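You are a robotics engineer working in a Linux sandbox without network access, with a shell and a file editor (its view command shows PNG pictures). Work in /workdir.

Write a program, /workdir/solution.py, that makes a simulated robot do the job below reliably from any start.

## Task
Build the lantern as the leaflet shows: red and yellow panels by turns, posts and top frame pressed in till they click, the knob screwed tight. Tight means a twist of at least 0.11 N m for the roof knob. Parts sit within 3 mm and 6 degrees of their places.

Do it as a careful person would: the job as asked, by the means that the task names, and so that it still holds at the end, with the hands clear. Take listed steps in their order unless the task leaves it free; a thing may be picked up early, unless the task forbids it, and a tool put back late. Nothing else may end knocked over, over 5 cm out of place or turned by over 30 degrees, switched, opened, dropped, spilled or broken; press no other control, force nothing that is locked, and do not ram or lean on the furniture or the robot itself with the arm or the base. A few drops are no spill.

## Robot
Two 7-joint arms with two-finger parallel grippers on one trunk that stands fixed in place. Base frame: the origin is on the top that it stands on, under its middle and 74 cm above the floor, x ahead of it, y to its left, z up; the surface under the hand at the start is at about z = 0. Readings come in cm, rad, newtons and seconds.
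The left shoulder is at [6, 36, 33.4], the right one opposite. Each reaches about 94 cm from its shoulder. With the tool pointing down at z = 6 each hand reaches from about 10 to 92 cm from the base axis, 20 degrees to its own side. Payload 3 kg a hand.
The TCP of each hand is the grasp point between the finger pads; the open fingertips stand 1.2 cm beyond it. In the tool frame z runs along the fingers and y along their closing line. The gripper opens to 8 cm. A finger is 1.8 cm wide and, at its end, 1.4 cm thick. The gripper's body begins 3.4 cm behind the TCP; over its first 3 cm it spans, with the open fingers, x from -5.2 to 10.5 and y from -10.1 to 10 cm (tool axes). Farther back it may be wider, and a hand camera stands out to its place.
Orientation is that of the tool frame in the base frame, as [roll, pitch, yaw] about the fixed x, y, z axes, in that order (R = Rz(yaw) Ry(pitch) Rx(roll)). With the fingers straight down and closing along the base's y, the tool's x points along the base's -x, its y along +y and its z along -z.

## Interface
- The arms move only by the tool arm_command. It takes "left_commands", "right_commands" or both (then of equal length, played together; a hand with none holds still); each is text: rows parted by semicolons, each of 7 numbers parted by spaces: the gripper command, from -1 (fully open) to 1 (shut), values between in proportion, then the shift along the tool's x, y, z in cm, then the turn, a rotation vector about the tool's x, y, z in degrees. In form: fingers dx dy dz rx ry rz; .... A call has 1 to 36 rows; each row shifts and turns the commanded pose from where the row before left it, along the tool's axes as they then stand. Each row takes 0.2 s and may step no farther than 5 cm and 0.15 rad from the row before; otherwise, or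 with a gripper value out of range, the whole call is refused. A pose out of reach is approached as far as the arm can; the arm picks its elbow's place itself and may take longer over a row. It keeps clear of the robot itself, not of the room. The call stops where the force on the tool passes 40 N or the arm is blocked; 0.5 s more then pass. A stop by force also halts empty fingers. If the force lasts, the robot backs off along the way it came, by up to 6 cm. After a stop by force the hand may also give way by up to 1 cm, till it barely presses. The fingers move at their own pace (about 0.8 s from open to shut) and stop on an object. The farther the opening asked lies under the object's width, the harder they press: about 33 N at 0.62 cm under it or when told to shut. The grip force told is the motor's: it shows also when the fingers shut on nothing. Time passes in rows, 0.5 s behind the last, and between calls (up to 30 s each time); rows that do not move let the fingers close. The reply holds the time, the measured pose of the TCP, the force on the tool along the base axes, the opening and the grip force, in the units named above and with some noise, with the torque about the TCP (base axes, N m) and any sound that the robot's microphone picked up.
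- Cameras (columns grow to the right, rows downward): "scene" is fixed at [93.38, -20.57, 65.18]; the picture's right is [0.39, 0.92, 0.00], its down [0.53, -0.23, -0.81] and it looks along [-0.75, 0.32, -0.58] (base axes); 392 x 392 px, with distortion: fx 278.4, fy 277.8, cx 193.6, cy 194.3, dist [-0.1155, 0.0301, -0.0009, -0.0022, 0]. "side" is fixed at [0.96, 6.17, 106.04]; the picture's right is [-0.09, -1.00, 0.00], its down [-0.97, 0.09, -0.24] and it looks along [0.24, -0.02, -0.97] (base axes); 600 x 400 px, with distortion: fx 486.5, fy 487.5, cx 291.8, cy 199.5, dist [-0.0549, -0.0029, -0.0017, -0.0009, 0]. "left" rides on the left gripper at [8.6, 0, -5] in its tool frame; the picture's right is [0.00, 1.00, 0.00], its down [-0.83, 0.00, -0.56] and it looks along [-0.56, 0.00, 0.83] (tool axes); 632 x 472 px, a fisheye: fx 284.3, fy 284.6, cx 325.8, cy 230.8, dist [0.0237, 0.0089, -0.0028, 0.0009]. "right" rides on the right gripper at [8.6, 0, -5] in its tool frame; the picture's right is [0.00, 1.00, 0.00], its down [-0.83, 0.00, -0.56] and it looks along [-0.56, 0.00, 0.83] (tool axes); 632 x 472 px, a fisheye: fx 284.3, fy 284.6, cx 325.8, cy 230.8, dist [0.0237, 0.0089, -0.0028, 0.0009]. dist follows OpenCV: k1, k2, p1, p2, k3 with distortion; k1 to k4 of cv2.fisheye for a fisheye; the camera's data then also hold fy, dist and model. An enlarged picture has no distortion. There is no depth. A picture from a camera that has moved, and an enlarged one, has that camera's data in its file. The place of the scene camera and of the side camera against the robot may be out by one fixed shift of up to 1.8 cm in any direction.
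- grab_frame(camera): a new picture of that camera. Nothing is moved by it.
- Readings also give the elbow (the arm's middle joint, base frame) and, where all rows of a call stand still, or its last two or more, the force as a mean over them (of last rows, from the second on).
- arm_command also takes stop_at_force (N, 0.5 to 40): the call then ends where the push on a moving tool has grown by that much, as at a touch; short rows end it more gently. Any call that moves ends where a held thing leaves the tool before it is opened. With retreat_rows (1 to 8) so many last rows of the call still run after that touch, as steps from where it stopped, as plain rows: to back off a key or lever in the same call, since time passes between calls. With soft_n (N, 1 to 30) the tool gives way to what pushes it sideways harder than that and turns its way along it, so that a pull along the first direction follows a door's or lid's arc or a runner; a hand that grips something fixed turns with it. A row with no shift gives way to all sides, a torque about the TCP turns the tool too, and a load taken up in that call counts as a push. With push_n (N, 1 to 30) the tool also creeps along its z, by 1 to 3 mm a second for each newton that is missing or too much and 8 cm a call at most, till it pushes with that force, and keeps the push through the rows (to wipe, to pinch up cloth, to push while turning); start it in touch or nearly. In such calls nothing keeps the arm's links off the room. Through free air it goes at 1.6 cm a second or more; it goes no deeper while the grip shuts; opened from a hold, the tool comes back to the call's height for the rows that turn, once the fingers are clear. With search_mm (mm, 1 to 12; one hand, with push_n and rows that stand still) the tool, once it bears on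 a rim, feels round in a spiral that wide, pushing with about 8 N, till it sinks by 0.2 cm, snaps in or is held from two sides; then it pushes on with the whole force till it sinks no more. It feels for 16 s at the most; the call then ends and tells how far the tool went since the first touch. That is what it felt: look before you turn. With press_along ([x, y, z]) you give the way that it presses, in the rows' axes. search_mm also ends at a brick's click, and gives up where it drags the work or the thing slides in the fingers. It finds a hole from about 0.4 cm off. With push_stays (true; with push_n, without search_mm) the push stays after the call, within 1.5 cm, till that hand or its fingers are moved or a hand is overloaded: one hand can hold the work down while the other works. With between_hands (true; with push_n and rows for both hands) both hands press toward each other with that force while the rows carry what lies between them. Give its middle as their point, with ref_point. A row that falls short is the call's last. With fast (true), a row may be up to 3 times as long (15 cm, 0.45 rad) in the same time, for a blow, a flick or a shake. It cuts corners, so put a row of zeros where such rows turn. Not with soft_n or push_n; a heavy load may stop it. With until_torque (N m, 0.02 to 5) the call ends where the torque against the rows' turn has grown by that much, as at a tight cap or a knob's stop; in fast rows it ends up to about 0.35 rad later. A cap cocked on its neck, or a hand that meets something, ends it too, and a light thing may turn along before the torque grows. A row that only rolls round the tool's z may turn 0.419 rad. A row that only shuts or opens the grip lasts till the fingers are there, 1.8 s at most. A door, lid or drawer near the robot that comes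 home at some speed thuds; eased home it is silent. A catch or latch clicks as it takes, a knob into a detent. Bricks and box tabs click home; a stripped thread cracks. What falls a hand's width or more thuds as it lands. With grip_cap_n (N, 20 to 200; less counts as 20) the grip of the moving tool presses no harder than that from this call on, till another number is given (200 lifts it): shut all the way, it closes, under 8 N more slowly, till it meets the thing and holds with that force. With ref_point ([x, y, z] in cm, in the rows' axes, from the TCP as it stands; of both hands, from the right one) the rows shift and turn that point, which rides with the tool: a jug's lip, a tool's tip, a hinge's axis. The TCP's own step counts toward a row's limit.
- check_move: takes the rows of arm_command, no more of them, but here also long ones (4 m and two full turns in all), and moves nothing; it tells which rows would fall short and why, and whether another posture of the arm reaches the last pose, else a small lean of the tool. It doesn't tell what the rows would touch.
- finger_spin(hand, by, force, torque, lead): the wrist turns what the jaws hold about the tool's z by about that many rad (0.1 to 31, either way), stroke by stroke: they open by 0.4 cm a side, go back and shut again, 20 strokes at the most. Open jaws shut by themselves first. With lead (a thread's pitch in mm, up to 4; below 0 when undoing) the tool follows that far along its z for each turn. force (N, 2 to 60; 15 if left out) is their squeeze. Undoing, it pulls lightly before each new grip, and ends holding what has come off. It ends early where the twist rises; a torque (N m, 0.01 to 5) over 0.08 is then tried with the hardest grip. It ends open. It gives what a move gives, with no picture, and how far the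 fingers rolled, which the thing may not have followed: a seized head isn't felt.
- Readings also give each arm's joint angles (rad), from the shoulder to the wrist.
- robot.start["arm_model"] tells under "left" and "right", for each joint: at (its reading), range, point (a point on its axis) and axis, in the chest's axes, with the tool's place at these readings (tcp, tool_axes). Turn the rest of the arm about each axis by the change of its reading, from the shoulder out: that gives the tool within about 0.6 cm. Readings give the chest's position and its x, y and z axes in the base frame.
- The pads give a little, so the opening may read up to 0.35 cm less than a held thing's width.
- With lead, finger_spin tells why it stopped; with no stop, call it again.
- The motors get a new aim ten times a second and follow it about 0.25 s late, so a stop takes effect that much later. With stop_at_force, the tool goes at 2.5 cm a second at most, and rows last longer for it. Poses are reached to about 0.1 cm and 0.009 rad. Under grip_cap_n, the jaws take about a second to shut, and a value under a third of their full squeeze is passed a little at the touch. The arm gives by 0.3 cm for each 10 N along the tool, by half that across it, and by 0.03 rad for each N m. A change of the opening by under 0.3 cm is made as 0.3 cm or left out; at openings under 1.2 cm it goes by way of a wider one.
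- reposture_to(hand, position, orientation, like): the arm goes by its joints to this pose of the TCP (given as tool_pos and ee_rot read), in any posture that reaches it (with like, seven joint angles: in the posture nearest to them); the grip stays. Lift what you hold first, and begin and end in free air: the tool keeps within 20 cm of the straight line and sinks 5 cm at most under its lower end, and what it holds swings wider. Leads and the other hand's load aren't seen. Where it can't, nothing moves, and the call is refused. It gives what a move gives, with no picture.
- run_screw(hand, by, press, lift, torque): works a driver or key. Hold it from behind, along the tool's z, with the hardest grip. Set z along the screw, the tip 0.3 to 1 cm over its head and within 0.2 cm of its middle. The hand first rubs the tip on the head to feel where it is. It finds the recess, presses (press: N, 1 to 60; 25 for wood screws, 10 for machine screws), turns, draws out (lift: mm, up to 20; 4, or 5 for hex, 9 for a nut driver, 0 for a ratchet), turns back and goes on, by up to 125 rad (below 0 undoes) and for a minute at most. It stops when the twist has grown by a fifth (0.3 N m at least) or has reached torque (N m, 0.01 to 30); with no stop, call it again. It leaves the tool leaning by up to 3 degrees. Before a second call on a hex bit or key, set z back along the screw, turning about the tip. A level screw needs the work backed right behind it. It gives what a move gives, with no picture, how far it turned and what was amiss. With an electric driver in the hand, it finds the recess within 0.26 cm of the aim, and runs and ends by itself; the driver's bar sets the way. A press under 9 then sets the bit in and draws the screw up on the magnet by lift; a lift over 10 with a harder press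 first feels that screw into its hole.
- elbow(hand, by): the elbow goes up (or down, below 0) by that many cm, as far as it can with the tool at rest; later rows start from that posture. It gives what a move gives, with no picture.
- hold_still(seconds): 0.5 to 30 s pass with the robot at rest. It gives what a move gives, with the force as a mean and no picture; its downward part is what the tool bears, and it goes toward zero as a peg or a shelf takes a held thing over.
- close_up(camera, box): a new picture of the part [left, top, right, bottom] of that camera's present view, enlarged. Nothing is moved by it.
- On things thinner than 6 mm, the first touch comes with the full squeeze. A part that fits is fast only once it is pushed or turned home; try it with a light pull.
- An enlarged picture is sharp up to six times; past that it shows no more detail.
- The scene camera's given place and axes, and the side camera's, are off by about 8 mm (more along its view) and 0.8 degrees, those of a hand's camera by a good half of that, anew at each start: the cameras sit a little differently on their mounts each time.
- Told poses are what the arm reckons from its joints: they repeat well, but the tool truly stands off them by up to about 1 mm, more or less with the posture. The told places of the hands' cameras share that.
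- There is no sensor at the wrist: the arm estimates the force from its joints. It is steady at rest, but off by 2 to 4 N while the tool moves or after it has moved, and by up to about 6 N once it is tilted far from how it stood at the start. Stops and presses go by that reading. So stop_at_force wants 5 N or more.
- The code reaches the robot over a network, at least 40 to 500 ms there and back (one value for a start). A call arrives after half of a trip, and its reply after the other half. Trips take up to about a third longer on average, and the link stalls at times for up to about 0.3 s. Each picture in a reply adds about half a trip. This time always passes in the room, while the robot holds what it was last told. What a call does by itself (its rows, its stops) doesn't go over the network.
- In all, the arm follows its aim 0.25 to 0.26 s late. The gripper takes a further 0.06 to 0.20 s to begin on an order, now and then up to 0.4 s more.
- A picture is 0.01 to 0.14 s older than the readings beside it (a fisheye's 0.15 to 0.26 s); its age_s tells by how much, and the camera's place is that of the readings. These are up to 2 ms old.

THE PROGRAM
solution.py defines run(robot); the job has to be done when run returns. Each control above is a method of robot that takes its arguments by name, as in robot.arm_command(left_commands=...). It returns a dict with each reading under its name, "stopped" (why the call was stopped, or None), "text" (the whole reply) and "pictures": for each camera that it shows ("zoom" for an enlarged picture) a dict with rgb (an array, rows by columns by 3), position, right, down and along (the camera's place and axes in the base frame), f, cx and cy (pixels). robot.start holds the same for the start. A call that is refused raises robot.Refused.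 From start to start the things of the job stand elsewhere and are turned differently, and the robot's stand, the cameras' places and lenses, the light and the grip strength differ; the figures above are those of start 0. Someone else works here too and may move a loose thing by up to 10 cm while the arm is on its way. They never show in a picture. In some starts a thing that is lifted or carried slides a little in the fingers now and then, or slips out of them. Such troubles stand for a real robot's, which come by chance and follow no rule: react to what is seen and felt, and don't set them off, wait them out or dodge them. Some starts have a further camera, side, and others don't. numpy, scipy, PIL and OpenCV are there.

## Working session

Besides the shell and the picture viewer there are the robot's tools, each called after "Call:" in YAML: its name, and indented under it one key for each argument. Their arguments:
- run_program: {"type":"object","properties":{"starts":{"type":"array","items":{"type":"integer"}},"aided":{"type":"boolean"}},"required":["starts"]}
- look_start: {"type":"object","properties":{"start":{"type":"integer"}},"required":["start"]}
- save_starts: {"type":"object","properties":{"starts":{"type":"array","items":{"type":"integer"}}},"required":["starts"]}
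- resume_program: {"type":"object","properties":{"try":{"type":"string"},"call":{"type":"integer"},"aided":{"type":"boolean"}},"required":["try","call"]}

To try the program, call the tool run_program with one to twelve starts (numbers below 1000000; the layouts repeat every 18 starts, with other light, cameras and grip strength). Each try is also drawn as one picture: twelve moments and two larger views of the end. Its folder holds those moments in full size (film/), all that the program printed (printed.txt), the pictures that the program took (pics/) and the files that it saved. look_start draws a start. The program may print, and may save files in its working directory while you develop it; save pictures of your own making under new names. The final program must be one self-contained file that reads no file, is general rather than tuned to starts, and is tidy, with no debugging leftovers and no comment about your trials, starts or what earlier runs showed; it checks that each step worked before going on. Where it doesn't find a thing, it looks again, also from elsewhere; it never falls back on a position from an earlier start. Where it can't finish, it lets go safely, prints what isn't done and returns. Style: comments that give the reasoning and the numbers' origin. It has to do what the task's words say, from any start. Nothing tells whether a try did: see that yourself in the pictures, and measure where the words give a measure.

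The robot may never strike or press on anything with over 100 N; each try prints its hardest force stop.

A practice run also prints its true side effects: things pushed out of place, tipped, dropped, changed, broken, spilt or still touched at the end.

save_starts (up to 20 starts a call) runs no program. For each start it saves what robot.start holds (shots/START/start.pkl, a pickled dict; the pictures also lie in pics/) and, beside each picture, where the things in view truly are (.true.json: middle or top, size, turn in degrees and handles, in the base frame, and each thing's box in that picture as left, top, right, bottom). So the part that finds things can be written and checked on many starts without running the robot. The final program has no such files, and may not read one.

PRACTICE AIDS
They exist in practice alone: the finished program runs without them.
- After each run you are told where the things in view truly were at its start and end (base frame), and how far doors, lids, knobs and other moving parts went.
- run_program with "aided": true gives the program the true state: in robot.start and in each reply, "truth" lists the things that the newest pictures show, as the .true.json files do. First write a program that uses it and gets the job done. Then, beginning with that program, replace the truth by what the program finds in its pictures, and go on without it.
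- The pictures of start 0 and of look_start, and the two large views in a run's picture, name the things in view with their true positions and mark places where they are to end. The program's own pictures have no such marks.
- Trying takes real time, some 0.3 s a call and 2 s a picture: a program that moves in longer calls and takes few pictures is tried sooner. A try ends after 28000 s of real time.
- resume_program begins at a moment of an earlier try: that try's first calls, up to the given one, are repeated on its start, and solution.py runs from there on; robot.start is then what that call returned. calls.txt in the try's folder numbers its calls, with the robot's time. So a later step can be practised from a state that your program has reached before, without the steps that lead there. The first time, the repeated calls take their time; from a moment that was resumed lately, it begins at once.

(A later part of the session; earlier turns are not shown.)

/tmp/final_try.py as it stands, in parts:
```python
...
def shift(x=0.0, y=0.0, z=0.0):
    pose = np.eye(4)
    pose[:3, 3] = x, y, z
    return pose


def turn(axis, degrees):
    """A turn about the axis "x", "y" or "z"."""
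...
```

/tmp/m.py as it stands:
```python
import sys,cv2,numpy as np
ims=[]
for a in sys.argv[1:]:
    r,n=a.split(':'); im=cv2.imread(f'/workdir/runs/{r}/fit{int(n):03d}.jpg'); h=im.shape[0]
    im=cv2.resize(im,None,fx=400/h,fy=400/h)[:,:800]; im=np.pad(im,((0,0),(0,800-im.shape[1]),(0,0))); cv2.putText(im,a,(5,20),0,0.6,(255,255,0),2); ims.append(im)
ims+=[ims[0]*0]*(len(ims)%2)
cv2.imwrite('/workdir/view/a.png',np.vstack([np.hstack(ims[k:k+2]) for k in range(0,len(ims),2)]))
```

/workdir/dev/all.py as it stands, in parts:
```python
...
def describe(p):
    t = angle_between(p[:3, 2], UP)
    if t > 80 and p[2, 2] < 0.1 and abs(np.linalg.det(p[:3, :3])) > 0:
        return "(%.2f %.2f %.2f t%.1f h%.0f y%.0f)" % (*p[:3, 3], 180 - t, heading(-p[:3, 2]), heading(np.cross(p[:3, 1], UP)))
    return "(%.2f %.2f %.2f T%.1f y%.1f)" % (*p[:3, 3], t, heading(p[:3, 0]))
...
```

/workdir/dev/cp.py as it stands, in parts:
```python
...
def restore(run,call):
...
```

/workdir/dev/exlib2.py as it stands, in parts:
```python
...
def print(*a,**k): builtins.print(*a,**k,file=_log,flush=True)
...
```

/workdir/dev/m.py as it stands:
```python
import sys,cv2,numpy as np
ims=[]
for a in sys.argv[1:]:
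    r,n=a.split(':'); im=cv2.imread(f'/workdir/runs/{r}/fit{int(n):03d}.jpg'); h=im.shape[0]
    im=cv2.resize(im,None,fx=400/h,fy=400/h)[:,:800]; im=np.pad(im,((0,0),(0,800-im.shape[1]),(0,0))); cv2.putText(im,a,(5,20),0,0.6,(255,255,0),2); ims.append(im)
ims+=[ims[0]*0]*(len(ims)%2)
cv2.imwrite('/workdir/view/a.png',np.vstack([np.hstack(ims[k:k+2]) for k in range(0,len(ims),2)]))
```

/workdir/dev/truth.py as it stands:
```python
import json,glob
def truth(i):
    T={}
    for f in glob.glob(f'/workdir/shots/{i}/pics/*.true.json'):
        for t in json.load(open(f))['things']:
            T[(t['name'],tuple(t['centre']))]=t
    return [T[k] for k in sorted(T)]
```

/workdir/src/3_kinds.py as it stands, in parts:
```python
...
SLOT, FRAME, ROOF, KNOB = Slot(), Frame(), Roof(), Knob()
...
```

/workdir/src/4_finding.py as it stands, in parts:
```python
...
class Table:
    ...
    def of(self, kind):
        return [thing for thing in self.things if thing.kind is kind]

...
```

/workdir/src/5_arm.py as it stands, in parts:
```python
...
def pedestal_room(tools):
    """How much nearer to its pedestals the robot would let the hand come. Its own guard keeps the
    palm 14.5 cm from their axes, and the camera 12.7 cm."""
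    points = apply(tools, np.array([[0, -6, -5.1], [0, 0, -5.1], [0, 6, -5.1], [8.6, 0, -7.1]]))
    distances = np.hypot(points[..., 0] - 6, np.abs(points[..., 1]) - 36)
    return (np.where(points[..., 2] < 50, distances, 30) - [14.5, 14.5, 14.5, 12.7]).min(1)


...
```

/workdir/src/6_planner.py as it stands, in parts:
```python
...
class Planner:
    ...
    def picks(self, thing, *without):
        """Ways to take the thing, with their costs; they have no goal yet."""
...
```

```bash
cd /workdir; for r in runs/0[3-5]*; do [ -f $r/log.txt ] || continue; s=${r##*start}; x=$(awk '/===== knob/{f++} f>=1' $r/log.txt | grep -E "identify knob" | head -1 | cut -c20-70); w=$(awk '/===== knob/{f++} f>=1' $r/log.txt | grep -E "WAY|DRAG" | awk '{print $2,$3,$4,$NF}' | tr '\n' ';' | cut -c1-120); [ -n "$x" ] && echo "L$((s%18)) $r $x | $w"; done | sort -V
```

```text
L0 runs/035_start54 (16.94 -21.43 1.88 t90.0 h-100 y80) 0.941 0.953 #10 | WAY 18.4 left 2.55;WAY 0.3 left 2.55;
L0 runs/037_start108 (16.80 -21.63 1.85 t90.0 h-100 y80) 0.942 0.963 #16 | WAY 18.7 left 2.55;WAY 27.4 left 2.55;WAY 18.4 left 2.55;WAY 0.3 left 2.55;
L0 runs/047_start144 (16.97 -21.51 1.88 t90.0 h-100 y80) 0.94 0.957 #92 | WAY 18.4 left 2.55;WAY 0.3 left 2.55;
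L0 runs/055_start162 (15.96 -21.14 1.87 t90.0 h-100 y80) 0.953 0.961 #11 | WAY 19.2 left 2.55;WAY 0.3 left 2.55;
L1 runs/039_start109 (19.86 -20.45 1.25 t90.0 h-131 y49) 0.926 0.934 #86 | WAY 16.0 left 2.55;WAY 1.3 left 2.55;
L1 runs/056_start181 (19.73 -20.41 1.26 t90.0 h-131 y49) 0.934 0.952 #82 | WAY 15.6 left 2.55;WAY 1.3 left 2.55;
L2 runs/036_start56 (20.81 -25.24 1.89 t89.9 h58 y-122) 0.941 0.939 #14 | WAY 27.0 left 2.55;WAY 18.4 left 2.55;WAY 0.6 left 2.55;WAY 22.2 left 2.55;WAY 0.6 left 2.55;
L2 runs/055_start164 (20.91 -25.39 1.88 t89.9 h58 y-122) 0.955 0.925 #94 | WAY 27.0 left 2.55;WAY 18.5 left 2.55;WAY 0.6 left 2.55;
L3 runs/032_start57 (22.10 -25.85 1.90 t90.0 h-112 y68) 0.947 0.514 #80 | WAY 12.8 right 2.55;WAY 14.7 right 2.55;WAY 20.6 right 2.55;WAY 26.6 right 2.55;WAY 32.7 right 2.55;WAY 38.6 right 2.55;
L3 runs/047_start147 (22.08 -25.82 1.88 t90.0 h-112 y68) 0.962 0.961 #87 | WAY 18.4 left 2.55;WAY 0.5 left 2.55;
L3 runs/048_start147 (21.51 -25.89 1.89 t90.1 h-114 y66) 0.97 0.962 #131 | WAY 18.6 left 2.55;WAY 0.6 left 2.55;
L3 runs/056_start183 (21.99 -25.89 1.95 t90.0 h-112 y68) 0.896 0.945 #95 | WAY 18.1 left 2.55;WAY 0.5 left 2.55;
L4 runs/056_start184 (22.32 -36.74 1.35 t89.9 h-14 y166) 0.935 0.956 #87 | WAY 25.9 right 2.55;WAY 18.6 right 2.55;WAY 1.2 right 2.55;
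L5 runs/056_start185 (19.90 -36.05 1.34 t90.0 h49 y-131) 0.985 0.941 #77 | WAY 32.3 right 3.8;DRAG 9.7 right ];DRAG 9.9 right ];DRAG 9.8 right 0.];DRAG 12.1 right ];DRAG 14.5 right ];DRAG 12.9 ri
L6 runs/032_start60 (20.97 -25.53 1.87 t89.9 h129 y-51) 0.928 0.614 #87 | WAY 14.1 left 2.55;WAY 16.1 right 2.55;WAY 20.4 right 2.55;WAY 26.3 right 2.55;WAY 32.3 right 2.55;WAY 38.3 right 2.55;W
L6 runs/047_start150 (20.98 -25.67 1.87 t90.0 h129 y-51) 0.957 0.932 #87 | WAY 16.6 right 2.55;WAY 0.6 right 2.55;
L6 runs/048_start150 (20.12 -26.17 1.94 t89.9 h129 y-51) 0.956 0.941 #89 | WAY 20.1 right 2.55;WAY 0.6 right 2.55;
L6 runs/055_start168 (20.21 -26.18 1.95 t89.9 h129 y-51) 0.957 0.921 #10 | WAY 19.0 right 2.55;WAY 1.2 right 2.55;
L7 runs/034_start43 (13.09 -23.33 2.53 t63.7 h136 y-160) 0.477 0.728 #1 | WAY 28.6 left 3.8;WAY 43.1 left 3.8;WAY 42.0 left 3.8;WAY 24.3 left 2.55;WAY 1.5 right 2.55;
L7 runs/039_start115 (12.67 -23.33 1.27 t89.8 h143 y-37) 0.978 0.943 #10 | WAY 26.0 left 3.8;WAY 18.1 left 2.55;WAY 0.8 left 2.55;
L7 runs/056_start187 (12.57 -23.36 1.29 t89.9 h143 y-37) 0.926 0.947 #82 | WAY 25.8 left 3.8;WAY 17.9 left 2.55;WAY 0.5 left 2.55;
L8 runs/056_start188 (10.68 -10.65 1.26 t90.0 h124 y-56) 0.957 0.949 #96 | WAY 13.4 left 2.55;WAY 20.1 left 2.55;WAY 0.3 left 2.55;
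L9 runs/032_start45 (17.55 -19.20 1.95 t90.0 h117 y-63) 0.936 0.522 #88 | WAY 14.6 left 2.55;WAY 2.0 right 2.55;
L9 runs/039_start117 (16.85 -19.60 1.87 t90.0 h116 y-64) 0.979 0.945 #89 | WAY 23.3 left 2.55;WAY 0.6 left 2.55;
L9 runs/041_start117 (40.17 54.00 -0.02 T0.1 y-6.8) 0.956 0.848 #3 | WAY 0.6 left 2.55;
L9 runs/043_start117 (40.17 54.00 -0.02 T0.1 y-9.1) 0.946 0.87 #1 | WAY 0.6 left 2.55;
L9 runs/044_start117 (40.17 54.00 -0.01 T0.1 y-8.1) 0.945 0.872 #1 | WAY 0.6 left 2.55;
L9 runs/045_start117 (40.17 54.00 -0.01 T0.1 y-0.1) 0.945 0.856 #1 | WAY 0.6 left 2.55;
L9 runs/046_start117 (40.17 54.00 -0.02 T0.1 y-6.8) 0.934 0.859 #2 | WAY 0.6 left 2.55;
L9 runs/047_start153 (16.85 -19.53 1.85 t90.0 h117 y-63) 0.979 0.939 #95 | WAY 23.3 left 2.55;WAY 0.7 left 2.55;
L9 runs/048_start153 (17.69 -19.09 1.87 t90.0 h116 y-64) 0.944 0.944 #97 | WAY 17.1 left 2.55;WAY 1.7 left 2.55;
L9 runs/055_start171 (17.57 -19.07 1.87 t90.0 h116 y-64) 0.95 0.964 #109 | WAY 17.4 left 2.55;WAY 0.7 left 2.55;
L10 runs/035_start64 (4.80 -12.52 1.25 t89.9 h-90 y90) 0.887 0.901 #95 | WAY 19.9 left 2.55;WAY 0.3 left 2.55;
L10 runs/039_start118 (4.93 -12.73 1.26 t89.9 h-90 y90) 0.866 0.901 #86 | WAY 19.8 left 2.55;WAY 0.3 left 2.55;
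L10 runs/055_start172 (5.01 -12.61 1.25 t89.9 h-90 y90) 0.876 0.894 #98 | WAY 19.9 left 2.55;WAY 0.3 left 2.55;
L11 runs/037_start101 (17.51 -9.01 1.28 t90.0 h4 y-176) 0.932 0.943 #125 | WAY 13.0 left 2.55;WAY 0.7 left 2.55;
L11 runs/047_start155 (17.53 -8.94 1.25 t90.0 h4 y-176) 0.911 0.934 #84 | WAY 13.1 left 2.55;WAY 0.7 left 2.55;
L11 runs/048_start155 (17.45 -8.89 1.25 t89.9 h4 y-176) 0.91 0.921 #81 | WAY 13.2 left 2.55;WAY 0.8 left 2.55;
L11 runs/056_start191 (17.50 -8.99 1.29 t90.0 h4 y-176) 0.865 0.879 #114 | WAY 12.9 left 2.55;WAY 0.8 left 2.55;
L12 runs/034_start48 (13.65 -12.39 1.27 t89.9 h164 y-16) 0.936 0.593 #85 | WAY 12.3 left 2.55;WAY 1.2 left 2.55;
L12 runs/039_start120 (13.54 -12.40 1.25 t89.9 h164 y-16) 0.931 0.929 #84 | WAY 12.4 left 2.55;WAY 0.2 left 2.55;
L12 runs/056_start192 (13.65 -12.42 1.27 t89.9 h164 y-16) 0.952 0.933 #83 | WAY 12.3 left 2.55;WAY 0.5 left 2.55;
L13 runs/034_start49 (14.74 -21.62 0.02 T0.0 y15.7) 0.322 0.546 #88 | WAY 23.6 left 2.55;WAY 19.5 right 2.55;WAY 1.2 right 2.55;
L14 runs/032_start50 (4.22 -22.05 -0.11 T38.8 y-108.5) 0.435 0.69 #88 | WAY 16.9 left 2.55;WAY 17.9 right 2.55;WAY 4.2 left 2.55;
L14 runs/037_start104 (4.59 -20.41 1.26 t89.9 h102 y-78) 0.89 0.895 #83 | WAY 25.6 left 2.55;WAY 19.4 left 2.55;WAY 1.1 right 2.55;WAY 0.9 left 2.55;
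L14 runs/056_start194 (4.57 -20.39 1.26 t89.9 h102 y-78) 0.914 0.913 #90 | WAY 25.1 left 2.55;WAY 19.2 left 2.55;WAY 26.4 left 2.55;WAY 32.8 left 2.55;WAY 38.8 left 2.55;WAY 44.8 left 2.55;WAY 50
L15 runs/037_start105 (14.40 -25.70 1.26 t90.0 h-106 y74) 0.977 0.943 #85 | WAY 13.5 left 2.55;WAY 0.9 left 2.55;
L15 runs/056_start195 (14.52 -25.88 1.26 t90.0 h-106 y74) 0.984 0.947 #80 | WAY 13.6 left 2.55;WAY 0.7 left 2.55;
L16 runs/032_start52 (26.50 -25.14 1.88 t90.1 h-96 y84) 0.933 0.597 #80 | WAY 13.1 right 2.55;WAY 1.8 left 2.55;
L16 runs/056_start196 (25.93 -25.30 1.87 t90.1 h-96 y84) 0.899 0.963 #90 | WAY 17.0 right 2.55;WAY 1.2 right 2.55;
L17 runs/032_start71 (16.62 -30.81 1.86 t90.0 h-148 y32) 0.923 0.602 #10 | WAY 13.2 left 2.55;WAY 1.7 right 2.55;
L17 runs/039_start125 (16.36 -30.43 1.88 t90.2 h-148 y32) 0.923 0.888 #96 | WAY 15.0 right 2.55;WAY 0.5 right 2.55;WAY 25.6 right 2.55;WAY 24.2 right 2.55;WAY 0.5 right 2.55;
L17 runs/047_start161 (16.60 -30.91 1.90 t90.2 h-148 y32) 0.931 0.87 #116 | WAY 14.8 right 2.55;WAY 0.5 right 2.55;
L17 runs/055_start179 (16.17 -30.04 1.85 t90.1 h-148 y32) 0.95 0.923 #121 | WAY 15.7 right 2.55;WAY 0.6 right 2.55;
```

```bash
cd /workdir; cat src/0_dev.txt | cut -c1-260; cat dev/build.py; ls dev
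```

```text
import pickle as _pickle, time as _time
_LOG = open("log.txt", "w"); _T0 = _time.time(); _N = [0]; _FITS = []
np.set_printoptions(precision=3, suppress=True, linewidth=200)
def note(*a):
    print("%4.0f" % (_time.time() - _T0), *[round(float(v), 3) if isinstance(v, (float, np.floating)) else v for v in a], file=_LOG, flush=True)
def describe(p):
    t = angle_between(p[:3, 2], UP)
    if t > 80 and p[2, 2] < 0.1 and abs(np.linalg.det(p[:3, :3])) > 0:
        return "(%.2f %.2f %.2f t%.1f h%.0f y%.0f)" % (*p[:3, 3], 180 - t, heading(-p[:3, 2]), heading(np.cross(p[:3, 1], UP)))
    return "(%.2f %.2f %.2f T%.1f y%.1f)" % (*p[:3, 3], t, heading(p[:3, 0]))
def overlay(kind, prior, pose, fit, views, sigma, spheres, tag=""):
    _N[0] += 1
    note("  fit#%d" % _N[0], kind.name, tag, describe(pose), "step", fit.step[:3].round(2), np.degrees(fit.step[3:6]).round(1), "share %.2f n%d" % (fit.share, fit.count), "dbt", fit.doubt[:3].round(2))
    ims = []
    for v in views:
        im = v.picture["rgb"].copy()
        e = kind.outline(apply(inverse(pose), v.eye[None])[0]); P = apply(pose, e.points)
        for p, h in zip(v.project(P), hidden(v.eye, P, np.vstack([spheres, v.blockers]))):
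            if abs(p).max() < 3000: cv2.circle(im, tuple(int(a) for a in p * 16), 14, (255, 0, 255) if h else (0, 255, 0), -1, cv2.LINE_AA, 4)
        ims.append(im)
    cv2.imwrite("fit%03d.jpg" % _N[0], np.hstack(ims)[..., ::-1], [cv2.IMWRITE_JPEG_QUALITY, 85])
    _FITS.append(dict(n=_N[0], kind=kind.name, tag=tag, prior=prior, pose=pose, sigma=sigma, spheres=spheres.astype(np.float32),
                      parts=[(k.name, s) for k, s in getattr(kind, "parts", [])],
                      views=[dict(number=v.number, pose=v.pose, told=v.told, blockers=v.blockers.astype(np.float32), truth=v.truth, tool=v.tool, meta={k: x for k, x in v.picture.items() if k != "rgb"}) for v in views]))
    _pickle.dump(_FITS[-1], open("fit%03d.pkl" % _N[0], "wb"))
    t = views[-1].truth
    if t and tag == "" and kind.name == "lantern": note("      lean", [(o["name"][:4], o["tilt"]) for o in t if "panel" in o["name"] and length(np.array(o["centre"][:2]) - pose[:2, 3]) < 7], [(o["centre"], o["yaw"]) for o in t if "base" in o["name"]])
    if t and kind.name != "lantern":
        m = apply(pose, np.array([[0, 0, {"post": 6.05, "candle": 3.5, "candle holder": 1.4, "base": 1.2, "roof": 2.3, "knob": 1.9, "top frame": 3.4}.get(kind.name, 5.5)]]))[0]
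        b = min(t, key=lambda o: length(np.array(o["centre"]) - m))
        note("      truth", b["name"], "err", (m - b["centre"]).round(2), "tilt", b["tilt"], "yaw", b["yaw"])
def checkpoint(b):
    t = b.table
    _pickle.dump(dict(things=[(x.kind.name, x.pose.tolist(), bool(x.known), x.set_down) for x in t.things], parts=[(k.name, p.tolist()) for k, p in t.lantern.kind.parts],
                      stands={k.name: np.array(v).tolist() for k, v in t.stands.items()}, arms=[(a.mount.tolist(), a.table.tolist(), a.fingers, a in b.planner.busy) for a in b.arms],
                      readings={k: np.array(v).tolist() for k, v in b.link.readings.items() if k.startswith(("left_", "right_", "clock"))}, count=b.link.count), open("cp%04d.pkl" % b.link.count, "wb"))

_LAST = {}
def watch(control, arguments, reply):
    t = reply.get("truth") or []
    if not t or control in ("check_move",): return
    for o in t:
        if "base" in o["name"]: _LAST["base"] = o
    if "base" not in _LAST: return
    c, n = np.array(_LAST["base"]["centre"][:2]), ""
    for o in t:
        d = np.array(o["centre"][:2]) - c
        if "panel" in o["name"] and "tray" not in o["name"] and length(d) < 6.2 and o["centre"][2] < 6.9:
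            k = int(round((heading(np.r_[d, 0]) - _LAST["base"]["yaw"] - 30) / 60)) % 6; n += str(k)
            _LAST[k] = "%+d" % (o["tilt"] * (1 if length(d) > 5.2 else -1)) if o["tilt"] else " 0"
    state = " ".join(_LAST.get(k, " ?") for k in range(6))
    h = "left" if "left_commands" in arguments else "right" if "right_commands" in arguments else _LAST.get("h", "left"); _LAST["h"] = h
    if state != _LAST.get("state") or _LAST.get("on") and control not in ("grab_frame", "close_up"):
        note("      @" + ("*" if state != _LAST.get("state") else ""), control[:4], "%.1f" % reply["clock"] if "clock" in reply else "", reply.get(h + "_tool_pos"), "F", reply.get(h + "_contact_force"), "w", reply.get(h + "_gripper_width"),
             "P[%s] seen %s B%s y%d t%d" % (state, "".join(sorted(n)), _LAST["base"]["centre"][:2], _LAST["base"]["yaw"], _LAST["base"]["tilt"]))
    _LAST["state"] = state

def true_lean(view, panel):
    for o in view.truth or []:
        d = np.array(o["centre"][:2]) - panel[:2, 3]
        if "panel" in o["name"] and "tray" not in o["name"] and length(d) < 1.5: return "%+d" % (o["tilt"] * np.sign(d @ panel[:2, 1]))
import glob,sys,pickle,re
# build.py [final | resume RUN CALL | extra.py]
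a=sys.argv[1:]; dev=a[:1]!=['final']
parts=[open(f).read() for f in sorted(glob.glob('/workdir/src/*.py'))]
if dev: parts.insert(1,open('/workdir/src/0_dev.txt').read())
s='\n'.join(p.strip('\n')+'\n\n' for p in parts).rstrip('\n')+'\n'
if not dev: s=''.join(l for l in s.splitlines(True) if '#DEV' not in l)
if a[:1]==['resume']:
    d=glob.glob('/workdir/runs/'+a[1]+'*')[0]; cp=pickle.load(open(f'{d}/cp{int(a[2]):04d}.pkl','rb'))
    pic=pickle.load(open('/workdir/shots/0/start.pkl','rb'))
    s+='''
_CP = %r
def _restore(robot):
    K = {k.name: k for k in (TRAY, LEAFLET, BASE, HOLDER, CANDLE, POST, RED, YELLOW, FRAME, ROOF, KNOB)}
    start = dict(_CP["readings"]); start.update(robot.start); start["pictures"] = {h: robot.grab_frame(camera=h)["pictures"][h] for h in ("left", "right")}
    class R:
        def __getattr__(s, n): return start if n == "start" else getattr(robot, n)
    b = Builder(R()); t = b.table; b.link.count = _CP["count"] + 2; b.link.pictures = 2
    K["lantern"] = Lantern(tuple((K[n], np.array(p)) for n, p in _CP["parts"]))
    for n, p, known, sd in _CP["things"]:
        t.things.append(Thing(K[n], np.array(p), known)); t.things[-1].set_down = sd
    t.lantern = t.of(K["lantern"])[0]; t.stands = {K[n]: list(np.array(v)) for n, v in _CP["stands"].items()}; t.stands[YELLOW] = t.stands[RED]
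    b.planner.busy = set()
    for arm, (m, c, f, busy) in zip(b.arms, _CP["arms"]):
        arm.mount, arm.table, arm.fingers = np.array(m), np.array(c), f
        if busy: b.planner.busy.add(arm)
    return b
def run(robot):
    b = _restore(robot); left = %d
    try:
        for kind, seats in STEPS:
            for _ in range(b.missing().count(kind.name)):
                if left: b.install(kind, seats); left -= 1
    except Unfinished as r: print("Stopped", r)
    b.finish()
'''%(cp,int(a[3]) if len(a)>3 and a[3].isdigit() else 99)
if a and a[-1].endswith('.py'): s+=open(a[-1]).read()
open('/workdir/solution.py','w').write(s); compile(s,'solution.py','exec'); print(len(s.splitlines()),'lines')
all.py
b2.txt
b3.txt
bench.txt
bs.sh
build.py
cal.pkl
collect.py
cp.py
ed.py
ev.sh
exlib.py
exlib2.py
geo.py
h3.txt
harness.txt
kin.py
lg.py
lg.sh
m.py
m1.py
m2.py
m3.py
m4.py
m5.py
m6.py
m7.py
m8.py
m9.py
mont.py
mount0r.npy
mount16l.npy
mount16r.npy
probe1.txt
racks.py
rf.py
sl.sh
stops.pkl
sv.py
t1.py
t10.py
t11.py
t12.py
t2.py
t20.py
t21.py
t22.py
t23.py
t3.py
t4.py
t5.py
t6.py
t7.py
t8.py
t9.py
truth.pkl
truth.py
unused.py
v1.py
v2.py
v3.py
worlds.pkl
```

```bash
cd /workdir; cat dev/cp.py; cat dev/t23.py | head -40; ls runs/056_start185/cp* | tail -22 | head -5; python3 dev/m.py 056_start185:77 056_start185:78 056_start185:83 2>&1 | tail -3
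```

```text
exec(open('/workdir/dev/t1.py').read())
import glob
K={k.name:k for k in (TRAY,LEAFLET,BASE,HOLDER,CANDLE,POST,RED,YELLOW,FRAME,ROOF,KNOB)}
class R: start=pickle.load(open('/workdir/shots/0/start.pkl','rb'))
def restore(run,call):
    cp=pickle.load(open('/workdir/runs/%s/cp%04d.pkl'%(run,call),'rb'))
    b=Builder(R()); t=b.table; b.link.readings.update(cp['readings'])
    k=dict(K); k['lantern']=Lantern(tuple((K[n],np.array(p)) for n,p in cp['parts']))
    for n,p,known,sd in cp['things']:
        t.things.append(Thing(k[n],np.array(p),known)); t.things[-1].set_down=sd
    t.lantern=t.of(k['lantern'])[0]; t.stands={K[n]:list(np.array(v)) for n,v in cp['stands'].items()}; t.stands[YELLOW]=t.stands[RED]
    t.racks=balls(np.vstack([*apply(np.array(t.stands[POST]),UP[None]),*apply(np.array(t.stands[RED]),lattice(range(-2,3),[0],[1]))]),0.7)
    for arm,(m,c,f,busy) in zip(b.arms,cp['arms']): arm.mount,arm.table,arm.fingers=np.array(m),np.array(c),f
    return b
exec(open('/workdir/dev/rf.py').read().split('def resid')[0])
def lean_in(view, panel, spheres):
    heights = np.linspace(1.8, 10.4, 30)
    leans, slides = np.arange(-6, 6.1, 0.25), np.arange(-0.15, 0.16, 0.03)
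    strips = np.array([lattice([side * (1.94 + out) for out in (-0.16, -0.08, 0.08, 0.16)], [-0.15], heights) for side in (-1, 1)])
    poses = np.array([panel @ shift(slide) @ turn("x", -lean) for lean in leans for slide in slides])
    pts = apply(poses, strips.reshape(-1, 3))
    red = sample(view.rgb, view.project(pts))[..., 0].reshape(len(leans), len(slides), 2, 4, len(heights))
    steps = (red[..., :2, :].min(-2) - red[..., 2:, :].max(-2))
    mid = apply(poses[len(slides)//2::len(slides)], strips[:, :, :].reshape(2,4,-1,3)[:,2].reshape(-1, 3))
    seen = np.array([view.sees(p, spheres) & view.inside(view.project(p)) for p in mid]).reshape(len(leans), 1, 2, -1)
    level = np.median(red[len(leans)//2, len(slides)//2, :, :2])
    score = (np.clip(steps / level, 0, 0.5) * seen).sum((2, 3))
    i, j = np.unravel_index(score.argmax(), score.shape)
    prof = score.max(1)
    other = prof[np.abs(leans - leans[i]) >= 2].max()
    return leans[i], slides[j], score[i, j], other, seen[i].sum()
for r in sys.argv[1:]:
  d=rdir(r)
  for f in sorted(glob.glob(d+'/fit*.pkl')):
    n=int(f[-7:-4]); F=pickle.load(open(f,'rb'))
    if F['kind'] not in ('panel','red panel','yellow panel') or len(F['spheres'])<300: continue
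    F=lf(r,n); v=F['vs'][0]; P=F['prior']
    if (inverse(P)@np.r_[v.eye,1])[1]>0: P=P@turn('z',180)
    e=(inverse(P)@np.r_[v.eye,1])[:3]
    t0=time.time(); print(r,n,'true',true_lean(v,P),'slant %3.0f'%np.degrees(np.arctan2(e[0],-e[1])),'z %.0f'%e[2],np.round(lean_in(v,P,F['spheres']),2),'%.2f'%(time.time()-t0))
runs/056_start185/cp0535.pkl
runs/056_start185/cp0583.pkl
runs/056_start185/cp0628.pkl
runs/056_start185/cp0673.pkl
runs/056_start185/cp0718.pkl
```

View /workdir/view/a.png

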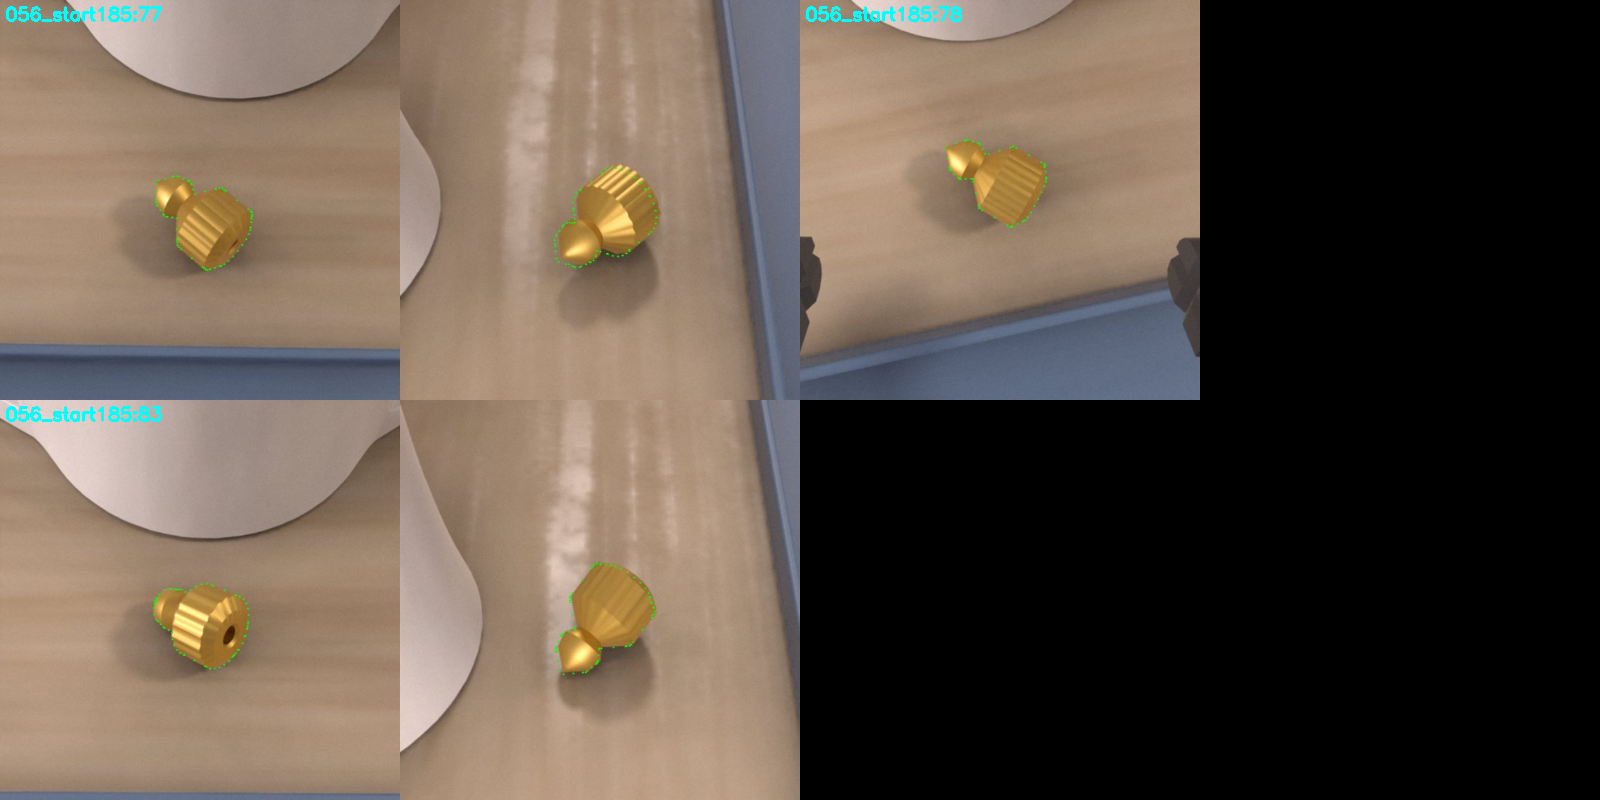

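```bash
cd /workdir; cat dev/t1.py | head -20; cat > /tmp/k.py <<'EOF'
exec(open('/workdir/dev/cp.py').read())
b=restore('056_start185',628); t=b.table; p=b.planner
k=t.of(KNOB)[0]
k.pose=shift(19.9,-36.05,1.28)@turn('z',49+180)@turn('y',90); k.known=True
print(describe(k.pose), k.middle)
for x in t.things: print(x.kind.name, describe(x.pose))
t0=time.time(); P=sorted(p.picks(k),key=lambda o:o[0]); print(len(P),time.time()-t0)
for c,w in P[:25]: print(round(c,1),w.arm.name,describe(w.tool),w.width,w.opening, 'room',pedestal_room(w.tool[None]))
EOF
python3 /tmp/k.py
```

```text
import sys,glob,pickle,time
import os
_p=[open(f).read() for f in sorted(glob.glob('/workdir/src/*.py'))]; _p.insert(1,open('/workdir/src/0_dev.txt').read().replace('open("log.txt", "w")','sys.stdout'))
open('/workdir/dev/all.py','w').write(''.join(_p)); exec(compile(''.join(_p),'/workdir/dev/all.py','exec'))
np.set_printoptions(precision=3,suppress=True,linewidth=170)
def rundir(l): return glob.glob(f'/workdir/runs/00[89]_start{l+18}')[0]
def ld(f,m=np.zeros(6)):
    d=pickle.load(open(f,'rb')); v=View(d['pic'],m); v.S=d['S']; v.hand=d['hand']; v.truth=d.get('truth') or d['S'].get('truth')
    v.tool=shift(*v.S[v.hand+'_tool_pos']); v.tool[:3,:3]=Rotation.from_euler('xyz',v.S[v.hand+'_ee_rot']).as_matrix(); return v
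def draw(v,kind,pose,gain=1.3):
    im=np.clip(v.picture['rgb']*gain,0,255).astype(np.uint8)
    e=kind.outline(apply(inverse(pose),v.eye[None])[0])
    for p in v.project(apply(pose,e.points)):
        if abs(p).max()<5000: cv2.circle(im,tuple(int(a) for a in p*16),14,(0,255,0),-1,cv2.LINE_AA,4)
    return im
def save(ims,cols=3,scale=1,f='/workdir/view/a.png'):
    H=max(i.shape[0] for i in ims); W=max(i.shape[1] for i in ims)
    ims=[np.pad(i,((0,H-i.shape[0]),(0,W-i.shape[1]),(0,0))) for i in ims]; cols=min(cols,len(ims))
    ims+=[ims[0]*0]*(-len(ims)%cols)
    im=np.vstack([np.hstack(ims[k:k+cols]) for k in range(0,len(ims),cols)])
(19.90 -36.05 1.28 t90.0 h49 y-131) [ 19.085 -36.987   1.28 ]
tray (39.01 17.17 0.00 T0.0 y-0.6)
tray (37.73 -35.28 0.00 T0.0 y-1.2)
leaflet (72.15 -10.07 0.00 T0.0 y-2.1)
lantern (38.47 -10.74 0.01 T0.2 y29.8)
knob (19.90 -36.05 1.28 t90.0 h49 y-131)
36 0.8502659797668457
11.1 left (18.89 -37.05 1.84 t30.0 h19 y-161) 2.55 5.55 room [-0.085]
13.4 left (18.96 -37.63 1.62 t25.0 h-11 y169) 3.8 6.8 room [0.714]
13.9 left (18.96 -37.63 1.59 t20.0 h-11 y169) 3.8 6.8 room [0.303]
13.9 right (18.89 -37.05 1.84 t30.0 h19 y-161) 2.55 5.55 room [-0.085]
14.0 right (18.96 -37.63 1.61 t50.0 h-11 y-11) 3.8 6.8 room [0.273]
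14.3 left (18.96 -37.63 1.84 t30.0 h-11 y169) 3.8 6.8 room [1.108]
14.3 right (18.96 -37.63 1.83 t55.0 h-11 y-11) 3.8 6.8 room [1.244]
14.9 right (18.96 -37.63 1.84 t30.0 h-11 y169) 3.8 6.8 room [1.108]
15.2 left (18.89 -37.05 2.67 t30.0 h19 y-161) 2.55 5.55 room [-0.085]
15.2 right (18.80 -37.58 1.84 t30.0 h-26 y154) 3.8 5.9 room [0.354]
15.7 left (18.96 -37.63 1.54 t15.0 h-11 y169) 3.8 6.8 room [-0.12]
15.9 right (18.89 -37.05 2.44 t50.0 h19 y19) 2.55 5.55 room [0.15]
16.1 left (18.89 -37.05 2.67 t33.2 h43 y-161) 2.55 5.55 room [-0.002]
16.5 right (18.89 -37.05 2.61 t56.4 h9 y19) 2.55 5.55 room [1.521]
16.6 right (18.96 -37.63 2.40 t60.0 h-11 y-11) 3.8 6.8 room [2.207]
16.6 right (18.96 -37.63 2.44 t50.0 h-11 y-11) 3.8 6.8 room [0.273]
16.8 right (18.96 -37.63 2.66 t55.0 h-11 y-11) 3.8 6.8 room [1.244]
16.8 left (18.89 -37.05 2.44 t50.0 h19 y19) 2.55 5.55 room [0.15]
16.9 right (18.89 -37.05 2.64 t51.6 h7 y19) 2.55 5.55 room [1.252]
17.3 left (18.96 -37.63 2.45 t25.0 h-11 y169) 3.8 6.8 room [0.714]
17.5 right (18.89 -37.05 2.66 t46.9 h4 y19) 2.55 5.55 room [0.766]
17.7 left (18.89 -37.05 2.67 t33.2 h-5 y-161) 2.55 5.55 room [-0.097]
17.9 left (18.96 -37.63 2.42 t20.0 h-11 y169) 3.8 6.8 room [0.303]
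18.1 left (18.96 -37.63 2.67 t30.0 h-11 y169) 3.8 6.8 room [1.108]
18.5 right (18.46 -37.20 2.64 t51.6 h7 y19) 2.55 5.55 room [0.802]
```

```bash
cd /workdir; python3 dev/m.py 056_start193:70 056_start193:78 056_start193:116 2>&1 | tail -3; awk '/===== yellow/{n++} n>=3' runs/056_start193/log.txt | grep -E "identify|WAY|SETBACK| ! |seek" | cut -c1-180 | head -50
```

```text
 896 seek yellow panel (31.78 -14.20 0.15 t90.0 h-170 y55) 0.516
 911 seek yellow panel (38.43 -15.88 2.55 t90.0 h-55 y170) 0.438
 916 identify yellow panel (35.05 -12.50 8.90 t16.0 h113 y-147) 0.452 0.649 #86
 927 seek yellow panel (30.68 -13.79 2.20 t90.0 h-166 y14) 0.379
 934 identify yellow panel (42.56 -8.77 2.55 t90.1 h32 y-59) 0.344 0.329 #116
 943 seek yellow panel (40.84 -6.38 4.60 t90.0 h52 y-128) 0.29
 971 seek yellow panel (32.49 -15.30 2.55 t90.0 h-146 y79) 0.333
 982 seek yellow panel (44.29 -11.61 2.55 t90.0 h14 y-121) 0.513
 997 seek yellow panel (43.54 -11.65 2.55 t90.0 h12 y-123) 0.459
1006 identify yellow panel (36.92 -13.47 8.96 t18.9 h5 y39) 0.387 0.472 #140
1014 seek yellow panel (39.65 -6.04 4.60 t90.0 h61 y-119) 0.381
1025 identify yellow panel (32.32 -15.31 2.61 t89.8 h-147 y-23) 0.283 0.269 #178
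1045 seek yellow panel (42.48 -9.56 2.55 t90.0 h27 y-108) 0.336
1057 identify yellow panel (31.76 -15.66 2.62 t89.7 h-148 y-19) 0.277 0.294 #214
1102 seek yellow panel (43.94 -12.08 2.55 t90.0 h9 y-126) 0.319
1116 seek yellow panel (36.46 -13.92 0.00 T0.0 y56.2) 0.552
1128 seek yellow panel (44.02 -11.98 2.55 t90.0 h11 y-124) 0.499
1138 identify yellow panel (35.89 -13.10 9.12 t9.4 h52 y-144) 0.432 0.546 #264
1149 seek yellow panel (43.87 -11.84 2.55 t90.0 h12 y-123) 0.417
1157 identify yellow panel (35.29 -15.18 8.25 t14.5 h-62 y143) 0.33 0.483 #290
1171 seek yellow panel (32.76 -16.25 4.60 t90.0 h-128 y52) 0.334
1185 identify yellow panel (41.26 -10.38 4.32 t89.9 h33 y-148) 0.513 0.367 #332
1215 WAY 19.2 right (33.75 -15.16 4.54 t45.9 h167 y32) -> (50.42 30.35 9.50 t60.0 h-90 y-90) False 0.3
1230    ! 774 arm_command ['stopped in row 1 (right hand): the force on the tool changed by as much as was asked; the commanded pose now l']
1230 SETBACK the hand met something on its way to the yellow panel
1237 seek yellow panel (44.80 -11.15 2.55 t90.0 h17 y-118) 0.429
1246 seek yellow panel (39.80 -6.14 2.55 t90.0 h60 y-75) 0.345
1255 identify yellow panel (35.73 -15.28 9.68 t17.1 h-153 y17) 0.432 0.357 #357
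1261 seek yellow panel (36.86 -14.74 0.00 T0.0 y1.7) 0.497
1277 identify yellow panel (43.22 -8.36 2.59 t90.0 h35 y-144) 0.404 0.241 #387
1288 seek yellow panel (31.30 -10.97 2.20 t90.0 h164 y-16) 0.268
1317 seek yellow panel (33.74 -5.68 2.55 t90.0 h111 y-24) 0.326
1326 seek yellow panel (33.15 -14.83 2.55 t90.0 h-164 y61) 0.502
1338 seek yellow panel (32.59 -13.49 2.55 t90.0 h-143 y82) 0.356
1346 identify yellow panel (41.12 -13.54 12.62 t33.6 h14 y170) 0.402 0.396 #397
1353 seek yellow panel (37.86 -16.69 2.55 t90.0 h-64 y161) 0.348
1366 identify yellow panel (41.07 -14.20 10.15 t39.0 h-3 y159) 0.324 0.327 #409
1379 seek yellow panel (30.86 -10.14 2.20 t90.0 h154 y-26) 0.401
1400 identify yellow panel (36.89 -13.67 12.06 t0.3 h175 y160) 0.304 0.005 #453
1451 seek yellow panel (38.65 -16.36 2.55 t90.0 h-57 y168) 0.306
1469 seek yellow panel (39.13 -15.70 2.55 t90.0 h-48 y177) 0.495
1481 seek yellow panel (34.35 -5.44 4.60 t90.0 h102 y-78) 0.43
1510 identify yellow panel (32.99 -14.49 1.81 T45.7 y135.1) 0.372 0.413 #509
1521 seek yellow panel (33.50 -14.28 2.55 t90.0 h-164 y61) 0.394
1540 identify yellow panel (37.87 -14.34 -2.12 T4.3 y28.7) 0.325 0.181 #569
1550 seek yellow panel (38.00 -4.85 4.60 t90.0 h77 y-103) 0.356
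1575 identify yellow panel (33.34 -15.39 2.59 t90.0 h-145 y45) 0.285 0.315 #619
1638 seek yellow panel (38.45 -16.46 2.55 t90.0 h-59 y166) 0.274
1706 seek yellow panel (38.45 -16.46 2.55 t90.0 h-59 y166) 0.26
1782 seek yellow panel (38.43 -16.45 2.55 t90.0 h-58 y167) 0.236
```

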